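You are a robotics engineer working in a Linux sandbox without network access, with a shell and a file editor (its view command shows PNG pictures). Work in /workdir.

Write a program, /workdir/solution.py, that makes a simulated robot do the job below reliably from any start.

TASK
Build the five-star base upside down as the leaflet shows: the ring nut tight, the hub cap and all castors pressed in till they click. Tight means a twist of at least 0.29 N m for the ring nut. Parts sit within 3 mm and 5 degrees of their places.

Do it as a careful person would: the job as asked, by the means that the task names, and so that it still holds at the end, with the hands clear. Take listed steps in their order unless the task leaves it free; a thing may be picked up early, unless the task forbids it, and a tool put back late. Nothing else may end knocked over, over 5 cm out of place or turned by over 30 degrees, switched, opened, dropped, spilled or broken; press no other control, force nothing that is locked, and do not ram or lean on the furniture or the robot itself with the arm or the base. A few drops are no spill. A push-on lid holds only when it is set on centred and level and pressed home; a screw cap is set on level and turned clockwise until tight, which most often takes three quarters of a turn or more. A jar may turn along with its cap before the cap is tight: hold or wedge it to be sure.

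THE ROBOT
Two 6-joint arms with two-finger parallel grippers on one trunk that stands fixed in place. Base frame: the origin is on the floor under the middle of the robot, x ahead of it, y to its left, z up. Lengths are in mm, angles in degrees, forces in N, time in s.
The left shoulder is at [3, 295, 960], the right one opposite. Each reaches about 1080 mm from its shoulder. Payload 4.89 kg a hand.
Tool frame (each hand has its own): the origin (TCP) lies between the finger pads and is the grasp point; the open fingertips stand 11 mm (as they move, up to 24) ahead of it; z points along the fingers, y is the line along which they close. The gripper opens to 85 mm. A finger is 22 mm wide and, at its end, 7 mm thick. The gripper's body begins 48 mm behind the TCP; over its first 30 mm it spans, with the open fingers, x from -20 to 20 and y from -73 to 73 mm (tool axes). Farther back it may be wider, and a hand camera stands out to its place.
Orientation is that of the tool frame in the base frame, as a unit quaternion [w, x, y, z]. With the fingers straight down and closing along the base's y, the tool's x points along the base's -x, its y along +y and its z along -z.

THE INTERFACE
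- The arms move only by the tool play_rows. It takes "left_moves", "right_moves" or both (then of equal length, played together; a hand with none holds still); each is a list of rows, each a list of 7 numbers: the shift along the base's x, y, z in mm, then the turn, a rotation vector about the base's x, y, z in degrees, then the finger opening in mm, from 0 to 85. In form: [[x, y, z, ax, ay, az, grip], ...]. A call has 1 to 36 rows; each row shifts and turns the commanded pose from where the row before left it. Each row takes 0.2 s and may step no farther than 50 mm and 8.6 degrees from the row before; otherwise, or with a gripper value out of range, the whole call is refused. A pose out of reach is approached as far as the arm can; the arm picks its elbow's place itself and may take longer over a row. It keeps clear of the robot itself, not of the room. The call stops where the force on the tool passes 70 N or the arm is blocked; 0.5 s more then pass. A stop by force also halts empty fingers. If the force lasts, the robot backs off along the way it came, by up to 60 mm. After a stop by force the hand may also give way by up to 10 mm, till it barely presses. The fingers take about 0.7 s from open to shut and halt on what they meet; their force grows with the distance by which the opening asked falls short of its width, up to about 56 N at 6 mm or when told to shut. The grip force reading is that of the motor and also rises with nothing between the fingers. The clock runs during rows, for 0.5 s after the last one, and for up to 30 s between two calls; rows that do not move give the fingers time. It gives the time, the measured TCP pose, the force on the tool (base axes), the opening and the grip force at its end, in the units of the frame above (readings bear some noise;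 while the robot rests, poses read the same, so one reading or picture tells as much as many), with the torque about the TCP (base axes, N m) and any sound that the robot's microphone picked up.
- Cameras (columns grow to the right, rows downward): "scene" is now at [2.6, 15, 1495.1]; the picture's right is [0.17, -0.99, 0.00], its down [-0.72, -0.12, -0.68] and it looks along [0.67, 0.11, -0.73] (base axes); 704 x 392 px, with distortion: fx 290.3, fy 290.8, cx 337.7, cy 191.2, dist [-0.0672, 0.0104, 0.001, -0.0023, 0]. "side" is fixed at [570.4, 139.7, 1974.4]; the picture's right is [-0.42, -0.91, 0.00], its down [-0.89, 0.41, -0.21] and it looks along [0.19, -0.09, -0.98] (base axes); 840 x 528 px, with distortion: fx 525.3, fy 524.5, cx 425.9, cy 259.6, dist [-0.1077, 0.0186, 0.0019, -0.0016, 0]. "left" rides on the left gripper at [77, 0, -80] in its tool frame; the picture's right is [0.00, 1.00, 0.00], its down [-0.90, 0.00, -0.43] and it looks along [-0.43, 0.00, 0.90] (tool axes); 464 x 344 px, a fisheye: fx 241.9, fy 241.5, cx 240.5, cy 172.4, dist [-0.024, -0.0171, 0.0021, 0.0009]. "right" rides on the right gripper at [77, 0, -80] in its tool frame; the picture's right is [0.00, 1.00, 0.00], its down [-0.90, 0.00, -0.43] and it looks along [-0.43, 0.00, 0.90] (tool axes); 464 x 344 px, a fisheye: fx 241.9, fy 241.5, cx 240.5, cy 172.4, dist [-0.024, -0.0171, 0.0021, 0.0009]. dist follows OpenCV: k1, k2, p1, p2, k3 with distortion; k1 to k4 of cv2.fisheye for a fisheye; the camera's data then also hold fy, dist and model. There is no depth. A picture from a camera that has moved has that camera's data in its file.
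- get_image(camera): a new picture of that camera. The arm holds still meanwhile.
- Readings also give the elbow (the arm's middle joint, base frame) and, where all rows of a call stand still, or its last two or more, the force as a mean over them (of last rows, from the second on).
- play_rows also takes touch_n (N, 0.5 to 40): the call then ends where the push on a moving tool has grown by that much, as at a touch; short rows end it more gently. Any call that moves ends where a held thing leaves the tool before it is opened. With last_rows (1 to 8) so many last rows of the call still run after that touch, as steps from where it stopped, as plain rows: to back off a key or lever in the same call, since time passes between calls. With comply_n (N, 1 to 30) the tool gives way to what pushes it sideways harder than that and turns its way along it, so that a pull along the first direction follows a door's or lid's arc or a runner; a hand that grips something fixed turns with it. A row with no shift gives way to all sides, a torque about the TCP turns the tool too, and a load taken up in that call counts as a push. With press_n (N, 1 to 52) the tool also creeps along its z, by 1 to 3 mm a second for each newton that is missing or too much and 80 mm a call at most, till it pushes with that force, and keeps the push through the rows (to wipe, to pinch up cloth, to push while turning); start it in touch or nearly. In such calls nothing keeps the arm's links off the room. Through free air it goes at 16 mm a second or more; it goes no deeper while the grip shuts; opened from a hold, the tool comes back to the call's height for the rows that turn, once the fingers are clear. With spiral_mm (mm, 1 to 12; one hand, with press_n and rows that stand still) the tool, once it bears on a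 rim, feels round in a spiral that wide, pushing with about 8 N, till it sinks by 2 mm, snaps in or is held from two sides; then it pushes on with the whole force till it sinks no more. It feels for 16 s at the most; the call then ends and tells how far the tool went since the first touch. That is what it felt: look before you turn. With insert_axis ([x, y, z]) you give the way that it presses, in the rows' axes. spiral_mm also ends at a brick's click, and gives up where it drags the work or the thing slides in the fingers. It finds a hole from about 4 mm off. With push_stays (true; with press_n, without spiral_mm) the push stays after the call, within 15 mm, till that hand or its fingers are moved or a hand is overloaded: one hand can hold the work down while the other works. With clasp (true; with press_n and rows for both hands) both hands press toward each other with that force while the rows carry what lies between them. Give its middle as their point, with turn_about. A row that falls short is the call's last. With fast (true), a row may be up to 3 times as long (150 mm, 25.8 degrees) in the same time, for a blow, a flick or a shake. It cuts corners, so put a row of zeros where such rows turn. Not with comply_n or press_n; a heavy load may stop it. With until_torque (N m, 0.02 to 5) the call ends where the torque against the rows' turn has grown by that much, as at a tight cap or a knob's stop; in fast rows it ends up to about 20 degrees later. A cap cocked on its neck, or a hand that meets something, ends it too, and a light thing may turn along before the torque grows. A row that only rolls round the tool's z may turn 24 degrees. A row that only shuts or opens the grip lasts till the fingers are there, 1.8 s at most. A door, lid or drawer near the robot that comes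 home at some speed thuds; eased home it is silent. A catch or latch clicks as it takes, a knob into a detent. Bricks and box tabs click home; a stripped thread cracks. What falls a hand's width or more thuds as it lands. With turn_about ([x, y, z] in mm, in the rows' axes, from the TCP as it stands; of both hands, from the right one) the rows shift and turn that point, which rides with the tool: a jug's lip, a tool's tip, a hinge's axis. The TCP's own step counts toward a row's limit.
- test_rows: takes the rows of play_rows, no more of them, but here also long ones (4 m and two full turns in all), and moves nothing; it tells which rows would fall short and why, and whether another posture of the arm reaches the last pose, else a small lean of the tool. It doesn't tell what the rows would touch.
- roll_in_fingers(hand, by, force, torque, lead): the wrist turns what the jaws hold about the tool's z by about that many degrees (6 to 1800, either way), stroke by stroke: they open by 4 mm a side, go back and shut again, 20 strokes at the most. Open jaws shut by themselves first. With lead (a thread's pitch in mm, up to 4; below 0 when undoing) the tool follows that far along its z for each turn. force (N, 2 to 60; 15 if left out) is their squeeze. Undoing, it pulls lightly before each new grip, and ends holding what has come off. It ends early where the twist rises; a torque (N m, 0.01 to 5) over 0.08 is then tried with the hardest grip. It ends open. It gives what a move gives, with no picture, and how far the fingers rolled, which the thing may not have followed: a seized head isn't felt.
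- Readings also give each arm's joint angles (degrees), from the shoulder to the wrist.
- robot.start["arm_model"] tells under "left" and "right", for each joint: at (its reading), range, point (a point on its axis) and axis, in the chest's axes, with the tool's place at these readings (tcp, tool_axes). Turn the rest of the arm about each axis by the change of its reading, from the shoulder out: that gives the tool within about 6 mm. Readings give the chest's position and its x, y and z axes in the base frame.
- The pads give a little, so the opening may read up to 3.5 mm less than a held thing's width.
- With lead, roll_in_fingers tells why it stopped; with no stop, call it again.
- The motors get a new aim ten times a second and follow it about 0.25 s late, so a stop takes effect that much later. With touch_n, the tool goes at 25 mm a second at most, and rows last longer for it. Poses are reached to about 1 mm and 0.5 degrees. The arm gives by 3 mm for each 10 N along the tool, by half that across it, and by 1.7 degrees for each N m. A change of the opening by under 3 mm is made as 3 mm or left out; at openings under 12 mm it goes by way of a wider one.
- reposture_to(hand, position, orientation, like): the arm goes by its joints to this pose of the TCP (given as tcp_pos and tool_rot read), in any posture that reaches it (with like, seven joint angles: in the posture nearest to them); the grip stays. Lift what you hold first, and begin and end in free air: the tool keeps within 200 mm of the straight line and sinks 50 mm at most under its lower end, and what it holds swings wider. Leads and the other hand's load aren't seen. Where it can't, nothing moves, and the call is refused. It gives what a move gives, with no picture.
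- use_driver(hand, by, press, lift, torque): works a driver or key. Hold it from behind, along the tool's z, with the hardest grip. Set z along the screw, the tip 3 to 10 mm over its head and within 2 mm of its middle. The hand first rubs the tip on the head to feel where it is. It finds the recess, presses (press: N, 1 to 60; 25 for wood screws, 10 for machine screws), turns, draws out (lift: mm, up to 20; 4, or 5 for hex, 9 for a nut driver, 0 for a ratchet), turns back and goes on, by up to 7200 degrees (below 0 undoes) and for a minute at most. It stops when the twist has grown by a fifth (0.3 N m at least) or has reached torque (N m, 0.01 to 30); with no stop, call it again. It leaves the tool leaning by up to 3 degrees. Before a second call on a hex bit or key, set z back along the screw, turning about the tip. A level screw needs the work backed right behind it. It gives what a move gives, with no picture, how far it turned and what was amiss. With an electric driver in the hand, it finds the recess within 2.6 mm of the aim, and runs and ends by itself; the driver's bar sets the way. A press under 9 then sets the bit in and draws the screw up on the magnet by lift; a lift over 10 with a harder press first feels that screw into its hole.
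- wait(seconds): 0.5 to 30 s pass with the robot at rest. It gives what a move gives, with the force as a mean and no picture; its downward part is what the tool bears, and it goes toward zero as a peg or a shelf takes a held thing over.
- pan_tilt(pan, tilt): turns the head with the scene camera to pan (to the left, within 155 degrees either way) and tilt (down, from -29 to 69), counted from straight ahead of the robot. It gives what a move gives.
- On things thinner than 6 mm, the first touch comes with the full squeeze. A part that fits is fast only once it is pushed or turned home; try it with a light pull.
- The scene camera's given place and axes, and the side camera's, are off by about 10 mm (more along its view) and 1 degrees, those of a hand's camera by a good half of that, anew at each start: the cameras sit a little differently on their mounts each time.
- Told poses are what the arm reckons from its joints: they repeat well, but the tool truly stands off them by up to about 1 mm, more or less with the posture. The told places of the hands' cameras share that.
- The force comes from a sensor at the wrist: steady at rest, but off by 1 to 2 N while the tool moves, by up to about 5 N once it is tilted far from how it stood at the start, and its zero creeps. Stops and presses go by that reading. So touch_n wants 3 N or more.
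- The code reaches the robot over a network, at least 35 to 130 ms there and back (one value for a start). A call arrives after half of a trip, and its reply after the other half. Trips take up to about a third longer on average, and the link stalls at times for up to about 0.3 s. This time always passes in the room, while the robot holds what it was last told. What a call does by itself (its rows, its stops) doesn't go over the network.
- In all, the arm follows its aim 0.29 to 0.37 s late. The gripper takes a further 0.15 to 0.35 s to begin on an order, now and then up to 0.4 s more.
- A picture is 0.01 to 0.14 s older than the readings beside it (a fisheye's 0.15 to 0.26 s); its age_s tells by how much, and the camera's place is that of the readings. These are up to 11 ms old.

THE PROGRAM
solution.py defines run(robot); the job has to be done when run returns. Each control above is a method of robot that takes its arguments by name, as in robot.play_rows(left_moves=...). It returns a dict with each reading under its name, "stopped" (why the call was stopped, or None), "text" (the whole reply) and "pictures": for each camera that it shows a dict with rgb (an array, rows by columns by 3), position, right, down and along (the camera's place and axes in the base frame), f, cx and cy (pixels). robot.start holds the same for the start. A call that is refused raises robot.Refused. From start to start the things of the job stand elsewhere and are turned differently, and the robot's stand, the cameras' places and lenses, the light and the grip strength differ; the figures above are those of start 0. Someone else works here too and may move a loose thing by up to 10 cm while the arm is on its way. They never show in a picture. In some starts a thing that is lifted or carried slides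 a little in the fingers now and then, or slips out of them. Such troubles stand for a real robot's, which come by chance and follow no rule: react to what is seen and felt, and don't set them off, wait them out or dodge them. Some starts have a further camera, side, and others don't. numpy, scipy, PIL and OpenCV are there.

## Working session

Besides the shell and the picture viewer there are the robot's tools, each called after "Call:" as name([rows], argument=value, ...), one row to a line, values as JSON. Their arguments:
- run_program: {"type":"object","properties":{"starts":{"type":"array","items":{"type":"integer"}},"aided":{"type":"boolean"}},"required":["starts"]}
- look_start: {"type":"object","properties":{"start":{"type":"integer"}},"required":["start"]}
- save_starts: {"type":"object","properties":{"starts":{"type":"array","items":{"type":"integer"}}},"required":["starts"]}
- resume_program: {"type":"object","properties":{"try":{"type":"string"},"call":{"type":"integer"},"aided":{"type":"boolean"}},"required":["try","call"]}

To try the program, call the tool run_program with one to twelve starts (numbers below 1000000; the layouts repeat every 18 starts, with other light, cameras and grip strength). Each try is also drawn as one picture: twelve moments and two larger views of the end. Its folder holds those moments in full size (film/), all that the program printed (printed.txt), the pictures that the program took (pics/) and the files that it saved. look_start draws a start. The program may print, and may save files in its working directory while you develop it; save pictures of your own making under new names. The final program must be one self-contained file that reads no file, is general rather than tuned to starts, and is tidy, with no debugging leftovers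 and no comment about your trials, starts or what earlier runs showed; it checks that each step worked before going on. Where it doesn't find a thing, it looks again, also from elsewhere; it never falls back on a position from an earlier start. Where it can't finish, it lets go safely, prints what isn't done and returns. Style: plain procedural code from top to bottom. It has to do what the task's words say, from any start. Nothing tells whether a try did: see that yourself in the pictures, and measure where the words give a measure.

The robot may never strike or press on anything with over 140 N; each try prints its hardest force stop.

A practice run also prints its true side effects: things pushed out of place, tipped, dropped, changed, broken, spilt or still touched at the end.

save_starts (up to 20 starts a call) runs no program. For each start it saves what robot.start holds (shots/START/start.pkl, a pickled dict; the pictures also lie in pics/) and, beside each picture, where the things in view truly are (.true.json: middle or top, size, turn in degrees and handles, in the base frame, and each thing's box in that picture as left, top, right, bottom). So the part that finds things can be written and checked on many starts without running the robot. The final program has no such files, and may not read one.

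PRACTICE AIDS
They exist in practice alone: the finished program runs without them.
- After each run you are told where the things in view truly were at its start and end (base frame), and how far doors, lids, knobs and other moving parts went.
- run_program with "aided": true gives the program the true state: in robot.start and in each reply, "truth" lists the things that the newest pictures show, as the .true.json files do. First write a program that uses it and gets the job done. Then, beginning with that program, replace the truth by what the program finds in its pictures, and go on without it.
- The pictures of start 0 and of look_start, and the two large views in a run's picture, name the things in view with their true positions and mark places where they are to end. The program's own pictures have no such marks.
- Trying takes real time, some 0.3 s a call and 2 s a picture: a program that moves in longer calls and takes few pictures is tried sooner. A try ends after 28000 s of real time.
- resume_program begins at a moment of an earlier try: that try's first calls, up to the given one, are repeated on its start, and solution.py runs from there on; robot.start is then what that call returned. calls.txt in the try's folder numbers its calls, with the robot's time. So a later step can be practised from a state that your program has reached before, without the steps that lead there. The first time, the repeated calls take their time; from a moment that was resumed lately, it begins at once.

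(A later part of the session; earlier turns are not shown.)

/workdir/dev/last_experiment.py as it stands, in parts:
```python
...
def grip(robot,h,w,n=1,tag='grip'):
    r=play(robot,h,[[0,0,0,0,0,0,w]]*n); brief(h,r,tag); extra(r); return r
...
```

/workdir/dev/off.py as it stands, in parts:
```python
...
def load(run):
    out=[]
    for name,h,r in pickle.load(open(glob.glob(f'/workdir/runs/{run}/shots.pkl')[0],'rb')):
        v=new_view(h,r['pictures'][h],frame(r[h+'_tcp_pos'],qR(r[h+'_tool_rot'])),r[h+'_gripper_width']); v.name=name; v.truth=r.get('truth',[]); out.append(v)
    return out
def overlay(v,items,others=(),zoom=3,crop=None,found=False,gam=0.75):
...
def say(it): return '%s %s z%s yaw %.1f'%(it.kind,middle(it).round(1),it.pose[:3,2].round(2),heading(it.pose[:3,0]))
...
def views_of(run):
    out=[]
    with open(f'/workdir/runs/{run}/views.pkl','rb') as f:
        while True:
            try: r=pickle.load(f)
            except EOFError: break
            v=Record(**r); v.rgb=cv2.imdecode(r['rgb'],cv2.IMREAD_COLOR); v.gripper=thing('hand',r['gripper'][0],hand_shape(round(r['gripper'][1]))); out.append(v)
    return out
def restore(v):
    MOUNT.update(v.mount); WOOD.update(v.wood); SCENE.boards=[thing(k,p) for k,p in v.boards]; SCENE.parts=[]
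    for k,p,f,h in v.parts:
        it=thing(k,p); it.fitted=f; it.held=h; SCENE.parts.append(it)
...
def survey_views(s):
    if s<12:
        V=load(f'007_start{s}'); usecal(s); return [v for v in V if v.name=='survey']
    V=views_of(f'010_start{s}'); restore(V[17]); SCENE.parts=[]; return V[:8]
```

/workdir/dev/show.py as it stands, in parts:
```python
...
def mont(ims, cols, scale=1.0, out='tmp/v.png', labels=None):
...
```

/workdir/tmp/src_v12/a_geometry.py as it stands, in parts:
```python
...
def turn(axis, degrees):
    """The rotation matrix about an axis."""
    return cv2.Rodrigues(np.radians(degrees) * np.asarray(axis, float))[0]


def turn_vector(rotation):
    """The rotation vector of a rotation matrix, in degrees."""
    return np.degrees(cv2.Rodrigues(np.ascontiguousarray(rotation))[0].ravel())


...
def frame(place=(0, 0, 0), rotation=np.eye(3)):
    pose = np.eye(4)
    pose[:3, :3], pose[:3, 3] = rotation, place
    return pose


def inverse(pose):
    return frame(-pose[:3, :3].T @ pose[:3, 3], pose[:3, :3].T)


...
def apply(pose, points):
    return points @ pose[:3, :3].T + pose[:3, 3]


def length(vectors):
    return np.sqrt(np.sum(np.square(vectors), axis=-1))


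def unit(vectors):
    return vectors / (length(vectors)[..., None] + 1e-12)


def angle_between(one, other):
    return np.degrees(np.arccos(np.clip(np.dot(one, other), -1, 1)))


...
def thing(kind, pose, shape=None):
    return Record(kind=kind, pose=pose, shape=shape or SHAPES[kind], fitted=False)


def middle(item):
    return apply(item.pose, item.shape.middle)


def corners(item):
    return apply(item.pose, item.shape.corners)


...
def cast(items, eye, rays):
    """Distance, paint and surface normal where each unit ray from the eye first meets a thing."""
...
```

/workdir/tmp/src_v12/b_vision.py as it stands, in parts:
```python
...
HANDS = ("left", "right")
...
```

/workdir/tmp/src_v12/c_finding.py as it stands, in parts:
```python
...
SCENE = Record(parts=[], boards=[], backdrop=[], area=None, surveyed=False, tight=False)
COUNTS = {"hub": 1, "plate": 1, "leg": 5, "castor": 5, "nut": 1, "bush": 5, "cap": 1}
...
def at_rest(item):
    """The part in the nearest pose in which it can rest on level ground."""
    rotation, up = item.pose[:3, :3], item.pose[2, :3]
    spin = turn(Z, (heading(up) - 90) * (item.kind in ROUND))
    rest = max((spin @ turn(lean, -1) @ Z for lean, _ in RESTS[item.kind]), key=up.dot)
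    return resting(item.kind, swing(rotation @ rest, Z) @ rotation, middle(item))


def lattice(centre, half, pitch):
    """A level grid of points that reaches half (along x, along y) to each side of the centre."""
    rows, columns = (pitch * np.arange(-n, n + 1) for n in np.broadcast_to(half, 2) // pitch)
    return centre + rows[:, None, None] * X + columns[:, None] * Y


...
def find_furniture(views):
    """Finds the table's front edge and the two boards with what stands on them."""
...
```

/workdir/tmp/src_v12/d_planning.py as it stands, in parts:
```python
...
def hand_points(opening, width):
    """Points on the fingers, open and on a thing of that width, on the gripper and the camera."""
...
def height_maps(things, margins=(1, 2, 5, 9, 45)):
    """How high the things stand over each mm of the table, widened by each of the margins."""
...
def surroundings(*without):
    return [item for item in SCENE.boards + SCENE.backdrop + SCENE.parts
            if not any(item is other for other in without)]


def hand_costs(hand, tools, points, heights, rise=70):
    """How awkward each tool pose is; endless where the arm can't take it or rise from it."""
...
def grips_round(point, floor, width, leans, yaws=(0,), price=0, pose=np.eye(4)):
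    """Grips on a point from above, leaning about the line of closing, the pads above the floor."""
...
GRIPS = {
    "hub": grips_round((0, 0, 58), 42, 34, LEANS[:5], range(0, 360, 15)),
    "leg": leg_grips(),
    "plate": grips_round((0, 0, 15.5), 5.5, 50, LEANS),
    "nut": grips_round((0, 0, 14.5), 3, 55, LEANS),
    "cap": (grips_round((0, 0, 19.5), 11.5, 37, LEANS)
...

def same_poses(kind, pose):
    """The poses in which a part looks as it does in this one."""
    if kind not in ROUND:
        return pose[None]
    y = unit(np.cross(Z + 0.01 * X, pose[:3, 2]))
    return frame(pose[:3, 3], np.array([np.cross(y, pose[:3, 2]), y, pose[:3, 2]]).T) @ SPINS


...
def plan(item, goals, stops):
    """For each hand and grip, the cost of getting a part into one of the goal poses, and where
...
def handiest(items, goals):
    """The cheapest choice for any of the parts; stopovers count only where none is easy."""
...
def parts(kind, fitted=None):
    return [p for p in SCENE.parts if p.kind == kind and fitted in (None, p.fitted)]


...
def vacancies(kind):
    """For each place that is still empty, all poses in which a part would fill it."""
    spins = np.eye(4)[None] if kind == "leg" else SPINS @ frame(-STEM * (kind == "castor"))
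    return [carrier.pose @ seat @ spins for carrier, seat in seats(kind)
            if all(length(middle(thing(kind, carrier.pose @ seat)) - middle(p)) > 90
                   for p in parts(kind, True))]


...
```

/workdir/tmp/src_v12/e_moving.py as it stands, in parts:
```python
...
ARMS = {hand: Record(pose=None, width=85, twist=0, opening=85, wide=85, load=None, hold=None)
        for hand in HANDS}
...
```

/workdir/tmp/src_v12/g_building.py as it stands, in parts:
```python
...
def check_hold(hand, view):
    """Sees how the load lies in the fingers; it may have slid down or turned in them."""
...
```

```bash
cd /workdir; python3 - <<'E'
def sub(p,old,new):
    s=open(p).read(); assert s.count(old)==1,(p,old,s.count(old)); open(p,'w').write(s.replace(old,new))
D='src/d_planning.py'; G='src/g_building.py'; M='src/e_moving.py'
sub(D,'''def same_poses(kind, pose):''','''def pinches(item):
    """Grips on a part however it lies, along level lines on which it is wider than round about."""
    grips, grid = [], lattice(0 * X, item.shape.radius, 4)[..., [0, 2, 1]]
    for yaw in range(0, 180, 10):
        pose = frame(middle(item), turn(Z, yaw))
        points, sides = apply(pose, grid).reshape(-1, 3), []
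        for eye in apply(pose, np.array([9000 * Y, -9000 * Y])):
            side = length(points - eye) - cast([item], eye, unit(points - eye))[0]
            sides.append(np.float32(side).reshape(grid.shape[:2]))
        widest = [side > cv2.dilate(side, np.ones((5, 5)), anchor=(1, 2)) - 1.5 for side in sides]
        usable = widest[0] & widest[1] & (sides[0] + sides[1] < 72)
        for point, near, far in zip(grid[usable], sides[0][usable], sides[1][usable]):
            grips += grips_round(point + (near - far) / 2 * Y, point[2] - 6, round(near + far),
                                 (0, 25, -25), (0, 180), length(point) / 6, pose)
    return grips


def cheapest_grip(grips, heights):
    """Of grips that are given in the base frame, the cheapest with its cost and its hand."""
    def cost(hand, grip):
        points = hand_points(grip.opening, grip.opening)
        return grip.price + hand_costs(hand, grip.pose[None], points, heights)[0]
    return min(((cost(hand, grip), hand, grip) for hand, grip in product(HANDS, grips)),
               key=first, default=(np.inf, None, None))


def same_poses(kind, pose):''')
E
cat > tmp/v1.py <<'E'
exec(open('dev/off.py').read())
import collections
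C=collections.Counter(); bad=[]
for s in map(int,sys.argv[1:]):
    V=survey_views(s); find_furniture(V); cases=pickle.load(open(f'tmp/drops{s}.pkl','rb'))
    for n,(kind,end,others) in enumerate(cases):
        if end is None: continue
        SCENE.parts=[]
        for k,p,f in others: it=thing(k,p); it.fitted=f; SCENE.parts.append(it)
        item=thing(kind,end); SCENE.parts.append(item); goals=np.concatenate(vacancies(kind)); t0=time.time()
        rest=at_rest(item); odd=length(corners(rest)-corners(item)).max()>4
        if not odd and kind!='castor': item.pose=rest.pose
        c=handiest([item],goals); C[kind,'all']+=1; C[kind,'odd']+=odd
        if np.isfinite(c.cost): C[kind,'ok' if c.cost<20 else 'dear']+=1; continue
        t1=time.time(); P=pinches(item); cost,hand,grip=cheapest_grip(P,height_maps(surroundings()))
        C[kind,'pinch' if np.isfinite(cost) else 'none']+=1
        print(s,n,say(item),'odd'*odd,'blocked'*(not np.isfinite(plan(item,goals,0).ahead.min())),len(P),'%.1f'%cost,grip and grip.width,'%.1f %.1f'%(t1-t0,time.time()-t1),flush=True)
for k in COUNTS: print(k,{w:int(C[k,w]) for w in ('all','odd','ok','dear','pinch','none')})
E
(timeout 560 python3 tmp/v1.py 0 1 2 > tmp/d0.txt 2>&1 &) ; timeout 560 python3 tmp/v1.py 8 9 10; sleep 10; cat tmp/d0.txt
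```

```text
Traceback (most recent call last):
  File "/workdir/tmp/v1.py", line 17, in <module>
    print(s,n,say(item),'odd'*odd,'blocked'*(not np.isfinite(plan(item,goals,0).ahead.min())),len(P),'%.1f'%cost,grip and grip.width,'%.1f %.1f'%(t1-t0,time.time()-t1),flush=True)
                        ~~~~~^~~~
TypeError: can't multiply sequence by non-int of type 'numpy.bool'Traceback (most recent call last):
  File "/workdir/tmp/v1.py", line 17, in <module>
    print(s,n,say(item),'odd'*odd,'blocked'*(not np.isfinite(plan(item,goals,0).ahead.min())),len(P),'%.1f'%cost,grip and grip.width,'%.1f %.1f'%(t1-t0,time.time()-t1),flush=True)
                        ~~~~~^~~~
TypeError: can't multiply sequence by non-int of type 'numpy.bool'
```

```bash
cd /workdir; sed -i "s/'odd'\*odd/'odd'*int(odd)/" tmp/v1.py; (timeout 560 python3 tmp/v1.py 0 1 2 3 > tmp/d0.txt 2>&1 &) ; timeout 560 python3 tmp/v1.py 8 9 10 11; sleep 10; cat tmp/d0.txt
```

```text
8 27 bush [689.4  -8.9 750.4] z[-0.61  0.77  0.2 ] yaw 162.3   246 4.0 28 1.6 0.3
8 31 bush [628.2 -93.8 759.4] z[0.92 0.35 0.2 ] yaw -70.9   258 5.5 21 1.5 0.3
8 48 castor [687.5   5.5 764.8] z[ 0.92  0.03 -0.4 ] yaw -178.0 odd  1446 2.7 43 1.4 1.7
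8 52 castor [571.7 223.4 768. ] z[-0.98  0.09  0.16] yaw -5.7 odd  1158 2.7 43 1.3 1.4
8 59 castor [699.9  98.4 764.8] z[-0.11 -0.57 -0.82] yaw -101.0 odd  1884 2.8 44 1.4 2.1
8 64 castor [734.9  65.3 764.8] z[ 0.27 -0.51 -0.82] yaw -61.9 odd  1890 3.4 53 1.3 2.1
9 21 cap [850.8 271.9 750.5] z[ 0.  0. -1.] yaw -49.1   972 4.1 20 0.8 1.0
9 30 bush [ 799.3 -148.   759.4] z[0.84 0.51 0.2 ] yaw -49.8   246 3.7 31 1.2 0.3
9 35 bush [788.6 129.9 750.4] z[-0.73  0.65  0.2 ] yaw 33.8   252 3.6 30 1.2 0.3
9 39 bush [867.3 155.3 750.4] z[-0.14  0.97  0.2 ] yaw 22.9   246 3.7 27 1.2 0.3
9 40 bush [912.2  87.2 750.4] z[-0.93  0.32  0.2 ] yaw -104.1   246 3.6 30 1.2 0.3
9 45 castor [763.1 -22.5 764.7] z[-0.86 -0.31 -0.42] yaw 19.8 odd  1986 2.7 43 1.2 2.2
9 46 castor [758.  -93.2 773.7] z[-0.06 -0.91 -0.41] yaw 86.0 odd  1404 2.8 43 1.3 1.7
9 47 castor [ 767.4 -135.2  773.8] z[-0.17 -0.9  -0.4 ] yaw 79.2 odd  1440 2.8 44 1.3 1.6
9 50 castor [765.9 110.7 764.8] z[-0.43 -0.39 -0.82] yaw -138.0 odd  1896 3.4 53 1.2 2.1
9 63 castor [932.7 -42.3 771.9] z[-0.68  0.1   0.73] yaw 17.7 odd  270 4.8 61 1.1 0.5
10 32 bush [621.  106.3 753.6] z[ 0. -0.  1.] yaw -34.3   1296 4.2 22 1.5 1.3
10 40 castor [533.9 152.9 764.7] z[-0.69 -0.6  -0.41] yaw 41.0 odd  1458 2.7 43 1.3 1.6
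10 54 castor [682.7 147.1 764.8] z[ 0.54  0.74 -0.4 ] yaw -126.4 odd  1410 3.7 64 1.3 1.6
10 58 castor [685.  162.7 764.8] z[ 0.16  0.38 -0.91] yaw -113.2 odd  1548 3.5 64 1.2 1.7
10 60 castor [644.8 345.1 764.8] z[ 0.55 -0.16 -0.82] yaw -16.3 odd  1842 2.8 53 1.2 1.8
10 61 castor [654.8 353.9 764.7] z[ 0.4  -0.29 -0.87] yaw -35.6 odd  1662 2.7 43 1.2 1.6
11 20 nut [929.9 249.6 748.8] z[-0. -0. -1.] yaw 131.8 odd  2700 1.0 55 0.2 2.4
11 30 bush [918.4 -54.4 750.4] z[ 0.97 -0.17  0.2 ] yaw 56.7   240 3.9 24 1.2 0.3
11 44 castor [ 896.6 -250.6  779.1] z[0.55 0.83 0.06] yaw -24.2 odd  324 3.5 53 1.3 0.6
11 57 castor [724.8 -29.1 764.8] z[-0.86 -0.33 -0.39] yaw 21.2 odd  1440 2.7 43 1.2 1.6
11 60 castor [819.4  45.8 764.8] z[ 0.65 -0.65 -0.4 ] yaw 135.1 odd  1236 2.7 64 1.2 1.4
hub {'all': 0, 'odd': 0, 'ok': 0, 'dear': 0, 'pinch': 0, 'none': 0}
plate {'all': 12, 'odd': 12, 'ok': 12, 'dear': 0, 'pinch': 0, 'none': 0}
leg {'all': 59, 'odd': 23, 'ok': 56, 'dear': 3, 'pinch': 0, 'none': 0}
castor {'all': 98, 'odd': 43, 'ok': 72, 'dear': 9, 'pinch': 17, 'none': 0}
nut {'all': 12, 'odd': 6, 'ok': 11, 'dear': 0, 'pinch': 1, 'none': 0}
bush {'all': 68, 'odd': 5, 'ok': 35, 'dear': 25, 'pinch': 8, 'none': 0}
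cap {'all': 12, 'odd': 1, 'ok': 11, 'dear': 0, 'pinch': 1, 'none': 0}
0 31 bush [735.5  45.8 753.6] z[ 0. -0.  1.] yaw -4.9   1296 5.5 22 1.5 1.3
0 44 castor [ 725.  -131.5  764.8] z[ 0.25 -0.52 -0.82] yaw -64.6 odd  1584 2.7 65 1.3 1.8
0 49 castor [836.3  57.2 764.7] z[ 0.07 -0.18 -0.98] yaw -69.1 odd  2238 4.8 44 1.2 2.3
0 50 castor [ 839.9 -246.2  776.9] z[ 0.07 -0.87  0.49] yaw 94.7 odd  1188 2.9 43 1.3 1.3
0 54 castor [757.4 -38.3 764.8] z[ 0.51 -0.76 -0.4 ] yaw 124.2 odd  1464 2.7 64 1.2 1.6
0 55 castor [957.1   7.  764.7] z[ 0.55  0.69 -0.48] yaw -128.4 odd  1440 4.4 63 1.2 1.5
1 22 cap [783.7 411.1 750.5] z[-0. -0. -1.] yaw 1.6   972 2.0 20 1.0 1.0
1 37 bush [ 775.9 -199.2  762.6] z[ 0. -0.  1.] yaw -60.8   1296 13.4 22 1.5 1.2
1 38 bush [ 814.8 -174.3  762.6] z[-0.  0. -1.] yaw 174.8   1944 3.4 13 1.5 1.8
1 42 castor [829.5 -19.  764.7] z[-0.15 -0.13 -0.98] yaw -140.0 odd  2832 2.7 44 1.5 3.0
1 44 castor [815.4  -7.2 767.8] z[-0.48 -0.68 -0.55] yaw -125.0 odd  1380 2.7 43 1.5 1.7
1 45 castor [ 836.2 -251.7  773.8] z[ 0.44  0.8  -0.4 ] yaw -118.7 odd  1422 2.8 43 1.5 1.6
1 58 castor [ 815.3 -162.1  776.9] z[-0.58 -0.44  0.69] yaw 36.7   1458 2.7 60 1.2 1.5
1 63 castor [ 704.4 -118.7  776.9] z[ 0.43 -0.58  0.69] yaw 126.5   1452 2.7 61 1.1 1.6
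1 64 castor [638.9  -1.8 764.8] z[ 0.38  0.83 -0.4 ] yaw -114.6 odd  1224 2.7 65 1.2 1.3
2 21 cap [770.6 311.  754.4] z[ 0.35 -0.69  0.63] yaw 16.0   168 3.4 34 0.9 0.2
2 39 castor [ 773.9 -293.9  773.8] z[ 0.53 -0.75 -0.4 ] yaw 125.0 odd  1248 2.8 43 1.2 1.4
2 41 castor [ 765.1 -288.4  773.8] z[ 0.3  -0.87 -0.4 ] yaw 109.2 odd  1440 2.9 43 1.3 1.6
2 45 castor [881.5 -74.7 770.9] z[-0.64 -0.26  0.72] yaw 41.3 odd  372 1.2 62 1.2 0.6
2 54 castor [ 750.3 -197.6  773.8] z[ 0.67 -0.63 -0.4 ] yaw 136.8 odd  1410 2.8 43 1.1 1.4
2 56 castor [ 817.  -286.5  773.8] z[ 0.89 -0.22 -0.4 ] yaw 166.2 odd  1446 2.7 43 1.1 1.5
2 59 castor [625.3 138.  764.8] z[-0.2   0.83 -0.52] yaw -76.7 odd  1362 2.8 43 1.1 1.5
3 18 nut [748.7 329.1 748.9] z[-0.  0.  1.] yaw 36.1   2700 3.4 54 0.2 2.4
3 20 nut [778.3 326.3 748.8] z[ 0.  0. -1.] yaw -117.8 odd  2700 0.7 55 0.2 2.4
3 23 cap [770.2 450.3 754.4] z[0.49 0.6  0.63] yaw -16.8   162 3.4 34 0.9 0.2
3 24 bush [628.7  -4.3 750.4] z[ 0.07 -0.98  0.2 ] yaw 59.9   252 4.0 29 1.4 0.4
3 27 bush [711.6 -35.8 759.4] z[ 0.95 -0.24  0.2 ] yaw 50.5   258 2.8 30 1.4 0.3
3 28 bush [752.2  25.7 753.6] z[-0.  0.  1.] yaw 49.8   1296 4.6 22 1.5 1.3
3 33 bush [633.1 -45.7 759.4] z[-0.26  0.95  0.2 ] yaw 13.6   270 3.6 28 1.4 0.3
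3 38 bush [ 631.8 -306.4  766.1] z[-0.61 -0.61 -0.51] yaw -30.1 odd  186 5.2 23 1.4 0.3
3 41 bush [613.5 230.4 750.4] z[-0.86 -0.47  0.2 ] yaw 143.8   246 inf 21 1.4 0.3
3 45 castor [656.9 -21.1 775.3] z[ 0.56 -0.31  0.77] yaw 115.9 odd  198 2.7 64 1.4 0.5
3 47 castor [ 651.6 -166.9  773.7] z[ 0.57  0.72 -0.4 ] yaw -128.5 odd  1440 2.7 63 1.4 1.7
```

```bash
cd /workdir; tail -12 tmp/d0.txt | cut -c1-130; cat > tmp/v2.py <<'E'
exec(open('dev/off.py').read())
K=sys.argv[1]
for s in map(int,sys.argv[2:]):
    V=survey_views(s); find_furniture(V); cases=pickle.load(open(f'tmp/drops{s}.pkl','rb'))
    for n,(kind,end,others) in enumerate(cases):
        if end is None or kind!=K: continue
        SCENE.parts=[]
        for k,p,f in others: it=thing(k,p); it.fitted=f; SCENE.parts.append(it)
        item=thing(kind,end); SCENE.parts.append(item); goals=np.concatenate(vacancies(kind)); t0=time.time()
        rest=at_rest(item); odd=length(corners(rest)-corners(item)).max()>4
        if not odd and kind!='castor': item.pose=rest.pose
        o='%d %d %s up %.0f:'%(s,n,middle(item).round(),angle_between(item.pose[:3,2],Z))
        for step in range(5):
            c=handiest([item],goals)
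            if not np.isfinite(c.cost): o+=' inf'; break
            T=c.pose@c.grip.pose; T2=c.target@c.grip.pose; H=height_maps(surroundings(item)); pts=hand_points(c.grip.opening,c.grip.width)
            o+=' | %s g%d %.0f (%.1f,%.1f) lean %d>%d up %d'%(c.hand[0],[g is c.grip for g in GRIPS[kind]].index(True),c.cost,hand_costs(c.hand,T[None],pts,H)[0],hand_costs(c.hand,T2[None],pts,H)[0],angle_between(T[:3,2],-Z)+.5,angle_between(T2[:3,2],-Z)+.5,angle_between(c.target[:3,2],Z)+.5)
            if c.direct: break
            item.pose=c.target; item.pose=at_rest(item).pose
        print(o,flush=True)
E
python3 tmp/v2.py bush 8 9;  awk '$1>=609 && $1<=700' runs/012_start22/log.txt | grep -v view | cut -c1-170
```

```text
3 45 castor [656.9 -21.1 775.3] z[ 0.56 -0.31  0.77] yaw 115.9 odd  198 2.7 64 1.4 0.5
3 47 castor [ 651.6 -166.9  773.7] z[ 0.57  0.72 -0.4 ] yaw -128.5 odd  1440 2.7 63 1.4 1.7
3 54 castor [825.1 102.6 764.8] z[ 0.07 -0.57 -0.82] yaw -82.6 odd  1884 2.7 64 1.2 1.9
3 55 castor [787.9 178.3 764.8] z[-0.03  0.92 -0.4 ] yaw -88.2 odd  1446 2.8 63 1.2 1.5
3 58 castor [895.1 365.2 764.7] z[-0.49  0.49 -0.72] yaw -44.7 odd  1290 2.7 61 1.2 1.4
hub {'all': 0, 'odd': 0, 'ok': 0, 'dear': 0, 'pinch': 0, 'none': 0}
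plate {'all': 12, 'odd': 8, 'ok': 12, 'dear': 0, 'pinch': 0, 'none': 0}
leg {'all': 60, 'odd': 18, 'ok': 60, 'dear': 0, 'pinch': 0, 'none': 0}
castor {'all': 85, 'odd': 42, 'ok': 58, 'dear': 5, 'pinch': 22, 'none': 0}
nut {'all': 12, 'odd': 3, 'ok': 10, 'dear': 0, 'pinch': 2, 'none': 0}
bush {'all': 66, 'odd': 6, 'ok': 35, 'dear': 22, 'pinch': 8, 'none': 1}
cap {'all': 15, 'odd': 2, 'ok': 12, 'dear': 0, 'pinch': 3, 'none': 0}
8 24 [553.  15. 754.] up 0: | r g0 0 (0.0,inf) lean 0>0 up 0
8 26 [546.  38. 754.] up 0: | r g0 0 (0.0,inf) lean 0>0 up 0
8 27 [689.  -9. 750.] up 79: inf
8 28 [639. -88. 763.] up 0: | l g2 0 (0.1,inf) lean 15>15 up 0
8 29 [677. -77. 759.] up 79: | l g27 24 (0.9,0.1) lean 11>11 up 79 | r g15 11 (0.7,2.0) lean 20>59 up 0 | l g0 0 (0.0,inf) lean 0>0 up 0
8 30 [654. 102. 754.] up 0: | l g0 0 (0.0,inf) lean 0>0 up 0
8 31 [628. -94. 759.] up 79: inf
8 32 [631.  28. 793.] up 79: | l g15 11 (1.1,1.9) lean 21>59 up 0 | l g0 0 (0.0,inf) lean 0>0 up 0
8 33 [621.  10. 793.] up 82: | l g6 6 (4.8,inf) lean 39>45 up 0
8 34 [701. -42. 759.] up 79: | l g6 6 (4.6,inf) lean 36>45 up 0
8 35 [ 698. -100.  759.] up 79: | l g24 22 (1.8,1.4) lean 50>50 up 79 | l g15 11 (0.7,1.9) lean 20>59 up 0 | l g0 0 (0.0,inf) lean 0>0 up 0
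8 36 [738. -66. 763.] up 180: | l g12 25 (5.6,0.3) lean 45>21 up 114 | l g15 11 (0.7,1.9) lean 20>59 up 0 | l g0 0 (0.0,inf) lean 0>0 up 0
8 37 [742. -98. 759.] up 79: | r g26 23 (0.1,0.1) lean 11>11 up 79 | l g15 11 (0.7,1.9) lean 20>59 up 0 | l g0 0 (0.0,inf) lean 0>0 up 0
8 38 [ 845. -287.  750.] up 79: | r g19 19 (0.0,0.2) lean 0>0 up 79 | l g15 11 (0.9,1.9) lean 20>59 up 0 | l g0 0 (0.0,inf) lean 0>0 up 0
8 39 [548. 409. 750.] up 79: | l g26 23 (0.2,0.2) lean 11>11 up 79 | l g15 11 (0.8,1.9) lean 20>59 up 0 | l g0 0 (0.0,inf) lean 0>0 up 0
8 40 [645. 376. 750.] up 79: | l g15 11 (1.2,1.9) lean 20>59 up 0 | l g0 0 (0.0,inf) lean 0>0 up 0
8 41 [543. 287. 750.] up 79: | l g15 12 (1.8,1.9) lean 20>59 up 0 | l g0 0 (0.0,inf) lean 0>0 up 0
8 42 [883. 313. 750.] up 79: | l g27 34 (11.0,0.1) lean 11>11 up 79 | r g15 11 (0.7,2.0) lean 20>59 up 0 | l g0 0 (0.0,inf) lean 0>0 up 0
8 43 [870. 321. 750.] up 79: | l g24 23 (2.8,1.4) lean 50>50 up 79 | l g15 11 (0.7,1.9) lean 20>59 up 0 | l g0 0 (0.0,inf) lean 0>0 up 0
8 44 [844. 315. 750.] up 79: | l g24 22 (1.7,1.4) lean 50>50 up 79 | l g15 11 (0.7,1.9) lean 20>59 up 0 | l g0 0 (0.0,inf) lean 0>0 up 0
9 24 [669.  -6. 750.] up 79: | l g15 12 (1.6,1.9) lean 20>59 up 0 | l g0 0 (0.0,inf) lean 0>0 up 0
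9 26 [626. 177. 750.] up 79: | l g15 11 (1.0,1.9) lean 20>59 up 0 | l g0 0 (0.0,inf) lean 0>0 up 0
9 28 [638.  15. 750.] up 79: | l g24 22 (1.7,1.4) lean 50>50 up 79 | l g15 11 (0.7,1.9) lean 20>59 up 0 | l g0 0 (0.0,inf) lean 0>0 up 0
9 29 [642. -32. 754.] up 0: | l g0 0 (0.0,inf) lean 0>0 up 0
9 30 [ 799. -148.  759.] up 79: inf
9 31 [ 689. -285.  759.] up 79: | r g23 12 (1.7,2.3) lean 40>39 up 0 | l g0 0 (0.0,inf) lean 0>0 up 0
9 32 [ 746. -218.  763.] up 0: | r g1 1 (1.0,inf) lean 15>15 up 0
9 33 [833. -18. 754.] up 180: | l g8 22 (0.3,1.5) lean 15>51 up 114 | l g15 11 (0.7,1.9) lean 20>59 up 0 | l g0 0 (0.0,inf) lean 0>0 up 0
9 34 [ 789. -117.  759.] up 79: | l g27 24 (0.8,0.2) lean 11>11 up 79 | l g15 11 (0.8,1.9) lean 20>59 up 0 | l g0 0 (0.0,inf) lean 0>0 up 0
9 35 [789. 130. 750.] up 79: inf
9 36 [ 701. -395.  754.] up 180: | r g8 24 (0.4,1.6) lean 15>51 up 114 | l g15 13 (0.8,1.9) lean 20>59 up 0 | l g4 2 (0.5,inf) lean 30>30 up 0
9 37 [ 697. -296.  759.] up 79: | r g15 13 (0.7,2.2) lean 20>59 up 0 | l g4 2 (0.6,inf) lean 30>30 up 0
9 38 [ 685. -324.  759.] up 79: | r g6 12 (2.7,1.3) lean 36>45 up 0 | l g4 2 (0.6,inf) lean 30>30 up 0
9 39 [867. 155. 750.] up 79: inf
9 40 [912.  87. 750.] up 79: inf
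9 41 [916. 149. 750.] up 79: | l g16 22 (1.1,0.2) lean 20>20 up 79 | l g15 12 (0.7,1.9) lean 20>59 up 0 | l g4 2 (0.5,inf) lean 30>30 up 0
 609.6    . l 5 [861.7 522.5 833.1] lean 0 roll -2 F [ 0.7 -0.4 -0.1] Mz 0.0 w 84.8  
 609.6 base 0.79 11 moved [-0.2  0.1 -0. ] [-0.  0. -0.]
 609.6 confirm 0.94 moved [-0.3 -0.3 -0.1] [ 0. -0. -0.]
 609.6 choice right 2.6 True 4 bush [ 928.9 -265.4  762.6] z[-0. -0.  1.] yaw -0.0
 612.9    . l 10 [559.5 639.3 999.5] lean 0 roll -38 F [ 0.  -0.5  0.7] Mz 0.0 w 84.8  
 616.1    . r 12 [ 921.6 -267.7  840.2] lean 6 roll -46 F [0.1 0.4 0.7] Mz -0.02 w 85.2  
 618.7    . r 8 [ 921.8 -273.1  830.8] lean 6 roll -91 F [-0.4  0.4  0.6] Mz -0.02 w 85.2  
 618.7 inspect 0.88 bush [ 930.8 -264.1  762.6] z[-0.  0.  1.] yaw 0.1 moved [ 1.9  1.3 -0. ] [-0.   0.   0.2]
 618.7 choice right 2.6 True 4 bush [ 930.8 -264.1  762.6] z[-0.  0.  1.] yaw 0.1
 621.9    . r 9 [ 931.1 -272.5  808.3] lean 30 roll -82 F [0.4 1.8 0.6] Mz -0.02 w 35.2  
 623.7    . r 5 touch_=5 [ 931.1 -271.8  790.7] lean 30 roll -82 F [0.3 1.4 0.9] Mz -0.02 w 35.2  
 625.2    . r 1 [ 931.1 -271.7  790.7] lean 30 roll -82 F [0.5 1.2 0.8] Mz -0.01 w 23.6  
 632.6    . r 33 [594.6 416.7 833.3] lean 30 roll -159 F [0.5 1.5 1.1] Mz -0.02 w 23.2  
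 632.6 hold 0.4 moved [-4.5 -0.1 -2.1] [-0.  -6.9 -0. ]
 632.6 base 0.83 11 moved [-1.1  1.  -0. ] [-0.  0. -0.]
 632.6 carrier 0.91 moved [0.1 0.1 0. ] [-0. -0.  0.]
 635.0    . r 6 [598.3 426.2 818.5] lean 37 roll -160 F [0.5 2.2 1.5] Mz -0.03 w 23.2  
 637.0    . r 13 touch_=5 [598.1 427.1 810.5] lean 37 roll -160 F [1.2 1.9 2.1] Mz 0.0 w 22.8 the force on the tool changed by as much 
 646.1    . r 3 press_=10 spiral=4 [598.1 423.4 795.3] lean 38 roll -160 F [0.5 3.3 0.7] Mz 0.01 w 22.0 it sank and bears again, or is held from the right tool went since
 646.1 left 4.2 [ 0.3 -3.2]
 647.5    . r 1 [598.2 423.4 796.3] lean 38 roll -160 F [0.8 2.3 1.1] Mz -0.02 w 35.2  
 648.5    . r 1 [593.3 408.2 815.5] lean 38 roll -160 F [1.1 2.4 0.6] Mz 0.0 w 35.2  
 650.7    . r 7 [580.8 400.1 820.4] lean 30 roll -155 F [0.9 1.8 0.7] Mz -0.02 w 85.2  
 650.7 base 0.84 11 moved [ 0.3 -0.5 -0. ] [-0.   0.   0.2]
 650.7 confirm 0.96 moved [ 0.5 -0.9  0. ] [0.1 0.  0. ]
 650.7 choice right 12.0 False 15 bush [ 835.6 -348.7  750.4] z[-0.94 -0.29  0.2 ] yaw -72.8
 656.7    . r 18 [ 828.8 -349.8  828.2] lean 6 roll -25 F [0.2 0.9 0.4] Mz -0.02 w 85.2  
 659.5    . r 9 [ 834.2 -347.6  819.1] lean 6 roll 20 F [0.  0.4 0.5] Mz -0.02 w 85.2  
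 659.5 inspect 0.8 bush [ 836.8 -347.9  750.4] z[-0.94 -0.28  0.2 ] yaw -73.5 moved [ 1.3  0.6 -0. ] [-0.1 -0.  -0.7]
 659.5 choice right 12.0 False 15 bush [ 836.8 -347.9  750.4] z[-0.94 -0.28  0.2 ] yaw -73.5
 663.2    . r 6 [ 822.5 -352.2  797.2] lean 20 roll 23 F [0.7 1.6 0.3] Mz -0.07 w 34.8  
 665.4    . r 7 touch_=5 [ 822.6 -352.1  769.6] lean 20 roll 23 F [0.5 1.1 0.8] Mz -0.04 w 34.8  
 667.0    . r 1 [ 822.6 -352.3  769.8] lean 20 roll 23 F [0.7 0.9 0.9] Mz -0.06 w 24.0  
 673.2    . r 27 [736.3  95.5 789.1] lean 58 roll -62 F [-0.2  2.8  4.7] Mz 0.06 w 24.0  
 674.6    . r 7 touch_=5 [736.7  95.2 788. ] lean 59 roll -61 F [-0.3  1.4  1.5] Mz -0.01 w 24.0 the force on the tool changed by as much 
 676.2    . r 1 [736.6  95.4 788.1] lean 59 roll -62 F [-0.7  1.2  1.5] Mz -0.06 w 35.6  
 677.1    . r 1 [748.   76.5 800.4] lean 59 roll -59 F [-0.7  1.7  1. ] Mz -0.03 w 35.6  
 677.1 choice left 1.2 True 1 bush [728.7 109.2 753.6] z[ 0. -0.  1.] yaw -60.2
 681.3    . r 16 [ 559.3 -560.8 1000.3] lean 0 roll 31 F [0.  0.5 0. ] Mz -0.03 w 35.6  
 684.7    . l 13 [722.6 113.4 831.7] lean 6 roll 44 F [ 0.5 -0.8  1.2] Mz 0.02 w 84.8  
 687.5    . l 9 [728.6 111.  822.3] lean 6 roll -1 F [ 0.3 -0.8  1.5] Mz 0.03 w 84.8  
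 687.5 inspect 0.86 bush [728.4 108.  753.6] z[-0. -0.  1.] yaw -60.4 moved [-0.3 -1.2 -0. ] [ 0.  -0.  -0.2]
 687.5 choice left 1.2 True 1 bush [728.4 108.  753.6] z[-0. -0.  1.] yaw -60.4
 690.6    . l 5 [723.8 108.8 799. ] lean 15 roll -1 F [ 0.9 -0.3  0.9] Mz 0.03 w 35.2  
 692.4    . l 5 touch_=5 [723.3 109.9 781.7] lean 15 roll -1 F [0.1 0.1 1.1] Mz 0.02 w 35.2  
 693.9    . l 1 [723.3 109.8 781.8] lean 15 roll -0 F [ 0.2 -0.4  1.4] Mz 0.03 w 23.6  
 698.4    . l 18 [1020.4  307.5  833. ] lean 15 roll -15 F [ 0.  -0.8  1.1] Mz 0.06 w 23.6  
 698.4 hold 0.78 moved [0.5 0.3 0.1] [ 0.  -0.2 -0. ]
 698.4 base 0.83 11 moved [ 1.4 -1.6 -0. ] [-0.   0.   0.2]
 698.4 carrier 0.82 moved [ 0.  -0.1  0. ] [-0.  0.  0.]
```

```bash
cd /workdir; grep -B1 "632.6 hold" runs/012_start22/log.txt | head -1; grep -B1 -E "(521.9|563.4) hold" runs/012_start20/log.txt | grep view; cat tmp/u9.py
```

```text
 632.6    view 79 right
 521.9    view 65 left
 563.4    view 66 left
exec(open('dev/off.py').read())
VERBOSE=True
def change(a, b): return 'moved %s %s' % ((b - a)[:3, 3], turn_vector(b[:3, :3] @ a[:3, :3].T))
ims=[];labs=[]
for a in sys.argv[1:]:
    run,idx=a.split(':'); V=views_of(run)
    for i in map(int,idx.split(',')) if idx else [i for i,v in enumerate(V) if any(h and k!='castor' for k,p,f,h in v.parts)]:
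        v=V[i]; restore(v); it=[p for p in SCENE.parts if p.held][0]; arm=ARMS[v.hand]; ARMS[HANDS[v.hand=='left']].load=None
        arm.pose=v.gripper.pose; arm.load=it; arm.hold=inverse(arm.pose)@it.pose; t0=time.time(); print(run,i,it.kind,end=' ')
        try: check_hold(v.hand,v)
        except RuntimeError as e: print(e)
        if idx: print('      %.1fs centre'%(time.time()-t0),arm.hold[:3,3])
        ims.append(overlay(v,[it],SCENE.parts,zoom=1.6,crop=400)); labs.append(f'{run[-2:]}:{i}')
mont(ims,5,labels=labs)
```

```bash
cd /workdir; cat > tmp/v3.py <<'E'
exec(open('dev/off.py').read())
VERBOSE=True
def change(a, b): return 'moved %s %s' % ((b - a)[:3, 3], turn_vector(b[:3, :3] @ a[:3, :3].T))
ims=[];labs=[]
for a in sys.argv[1:]:
    run,idx=a.split(':'); V=views_of(run)
    for i in map(int,idx.split(',')):
        v=V[i]; restore(v); it=[p for p in SCENE.parts if p.held][0]; arm=ARMS[v.hand]; ARMS[HANDS[v.hand=='left']].load=None
        arm.pose=v.gripper.pose; arm.load=it; arm.hold=inverse(arm.pose)@it.pose
        ims.append(overlay(v,[it],SCENE.parts,zoom=5,crop=400)); labs.append(f'{run[-2:]}:{i} before')
        try: check_hold(v.hand,v)
        except RuntimeError as e: print(e)
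        ims.append(overlay(v,[it],SCENE.parts,zoom=5,crop=400)); labs.append(f'{run[-2:]}:{i} after')
mont(ims,3,labels=labs)
E
python3 tmp/v3.py 012_start22:79 012_start20:65,66
```

```text
hold 0.4 moved [-4.48 -0.13 -2.11] [-0.02 -6.85 -0.01]
hold 0.81 moved [-1.69 -0.23  2.6 ] [-0.01 -0.1   0.  ]
hold 0.67 moved [ 2.88  0.07 -0.52] [-0.02  7.17  0.  ]
```

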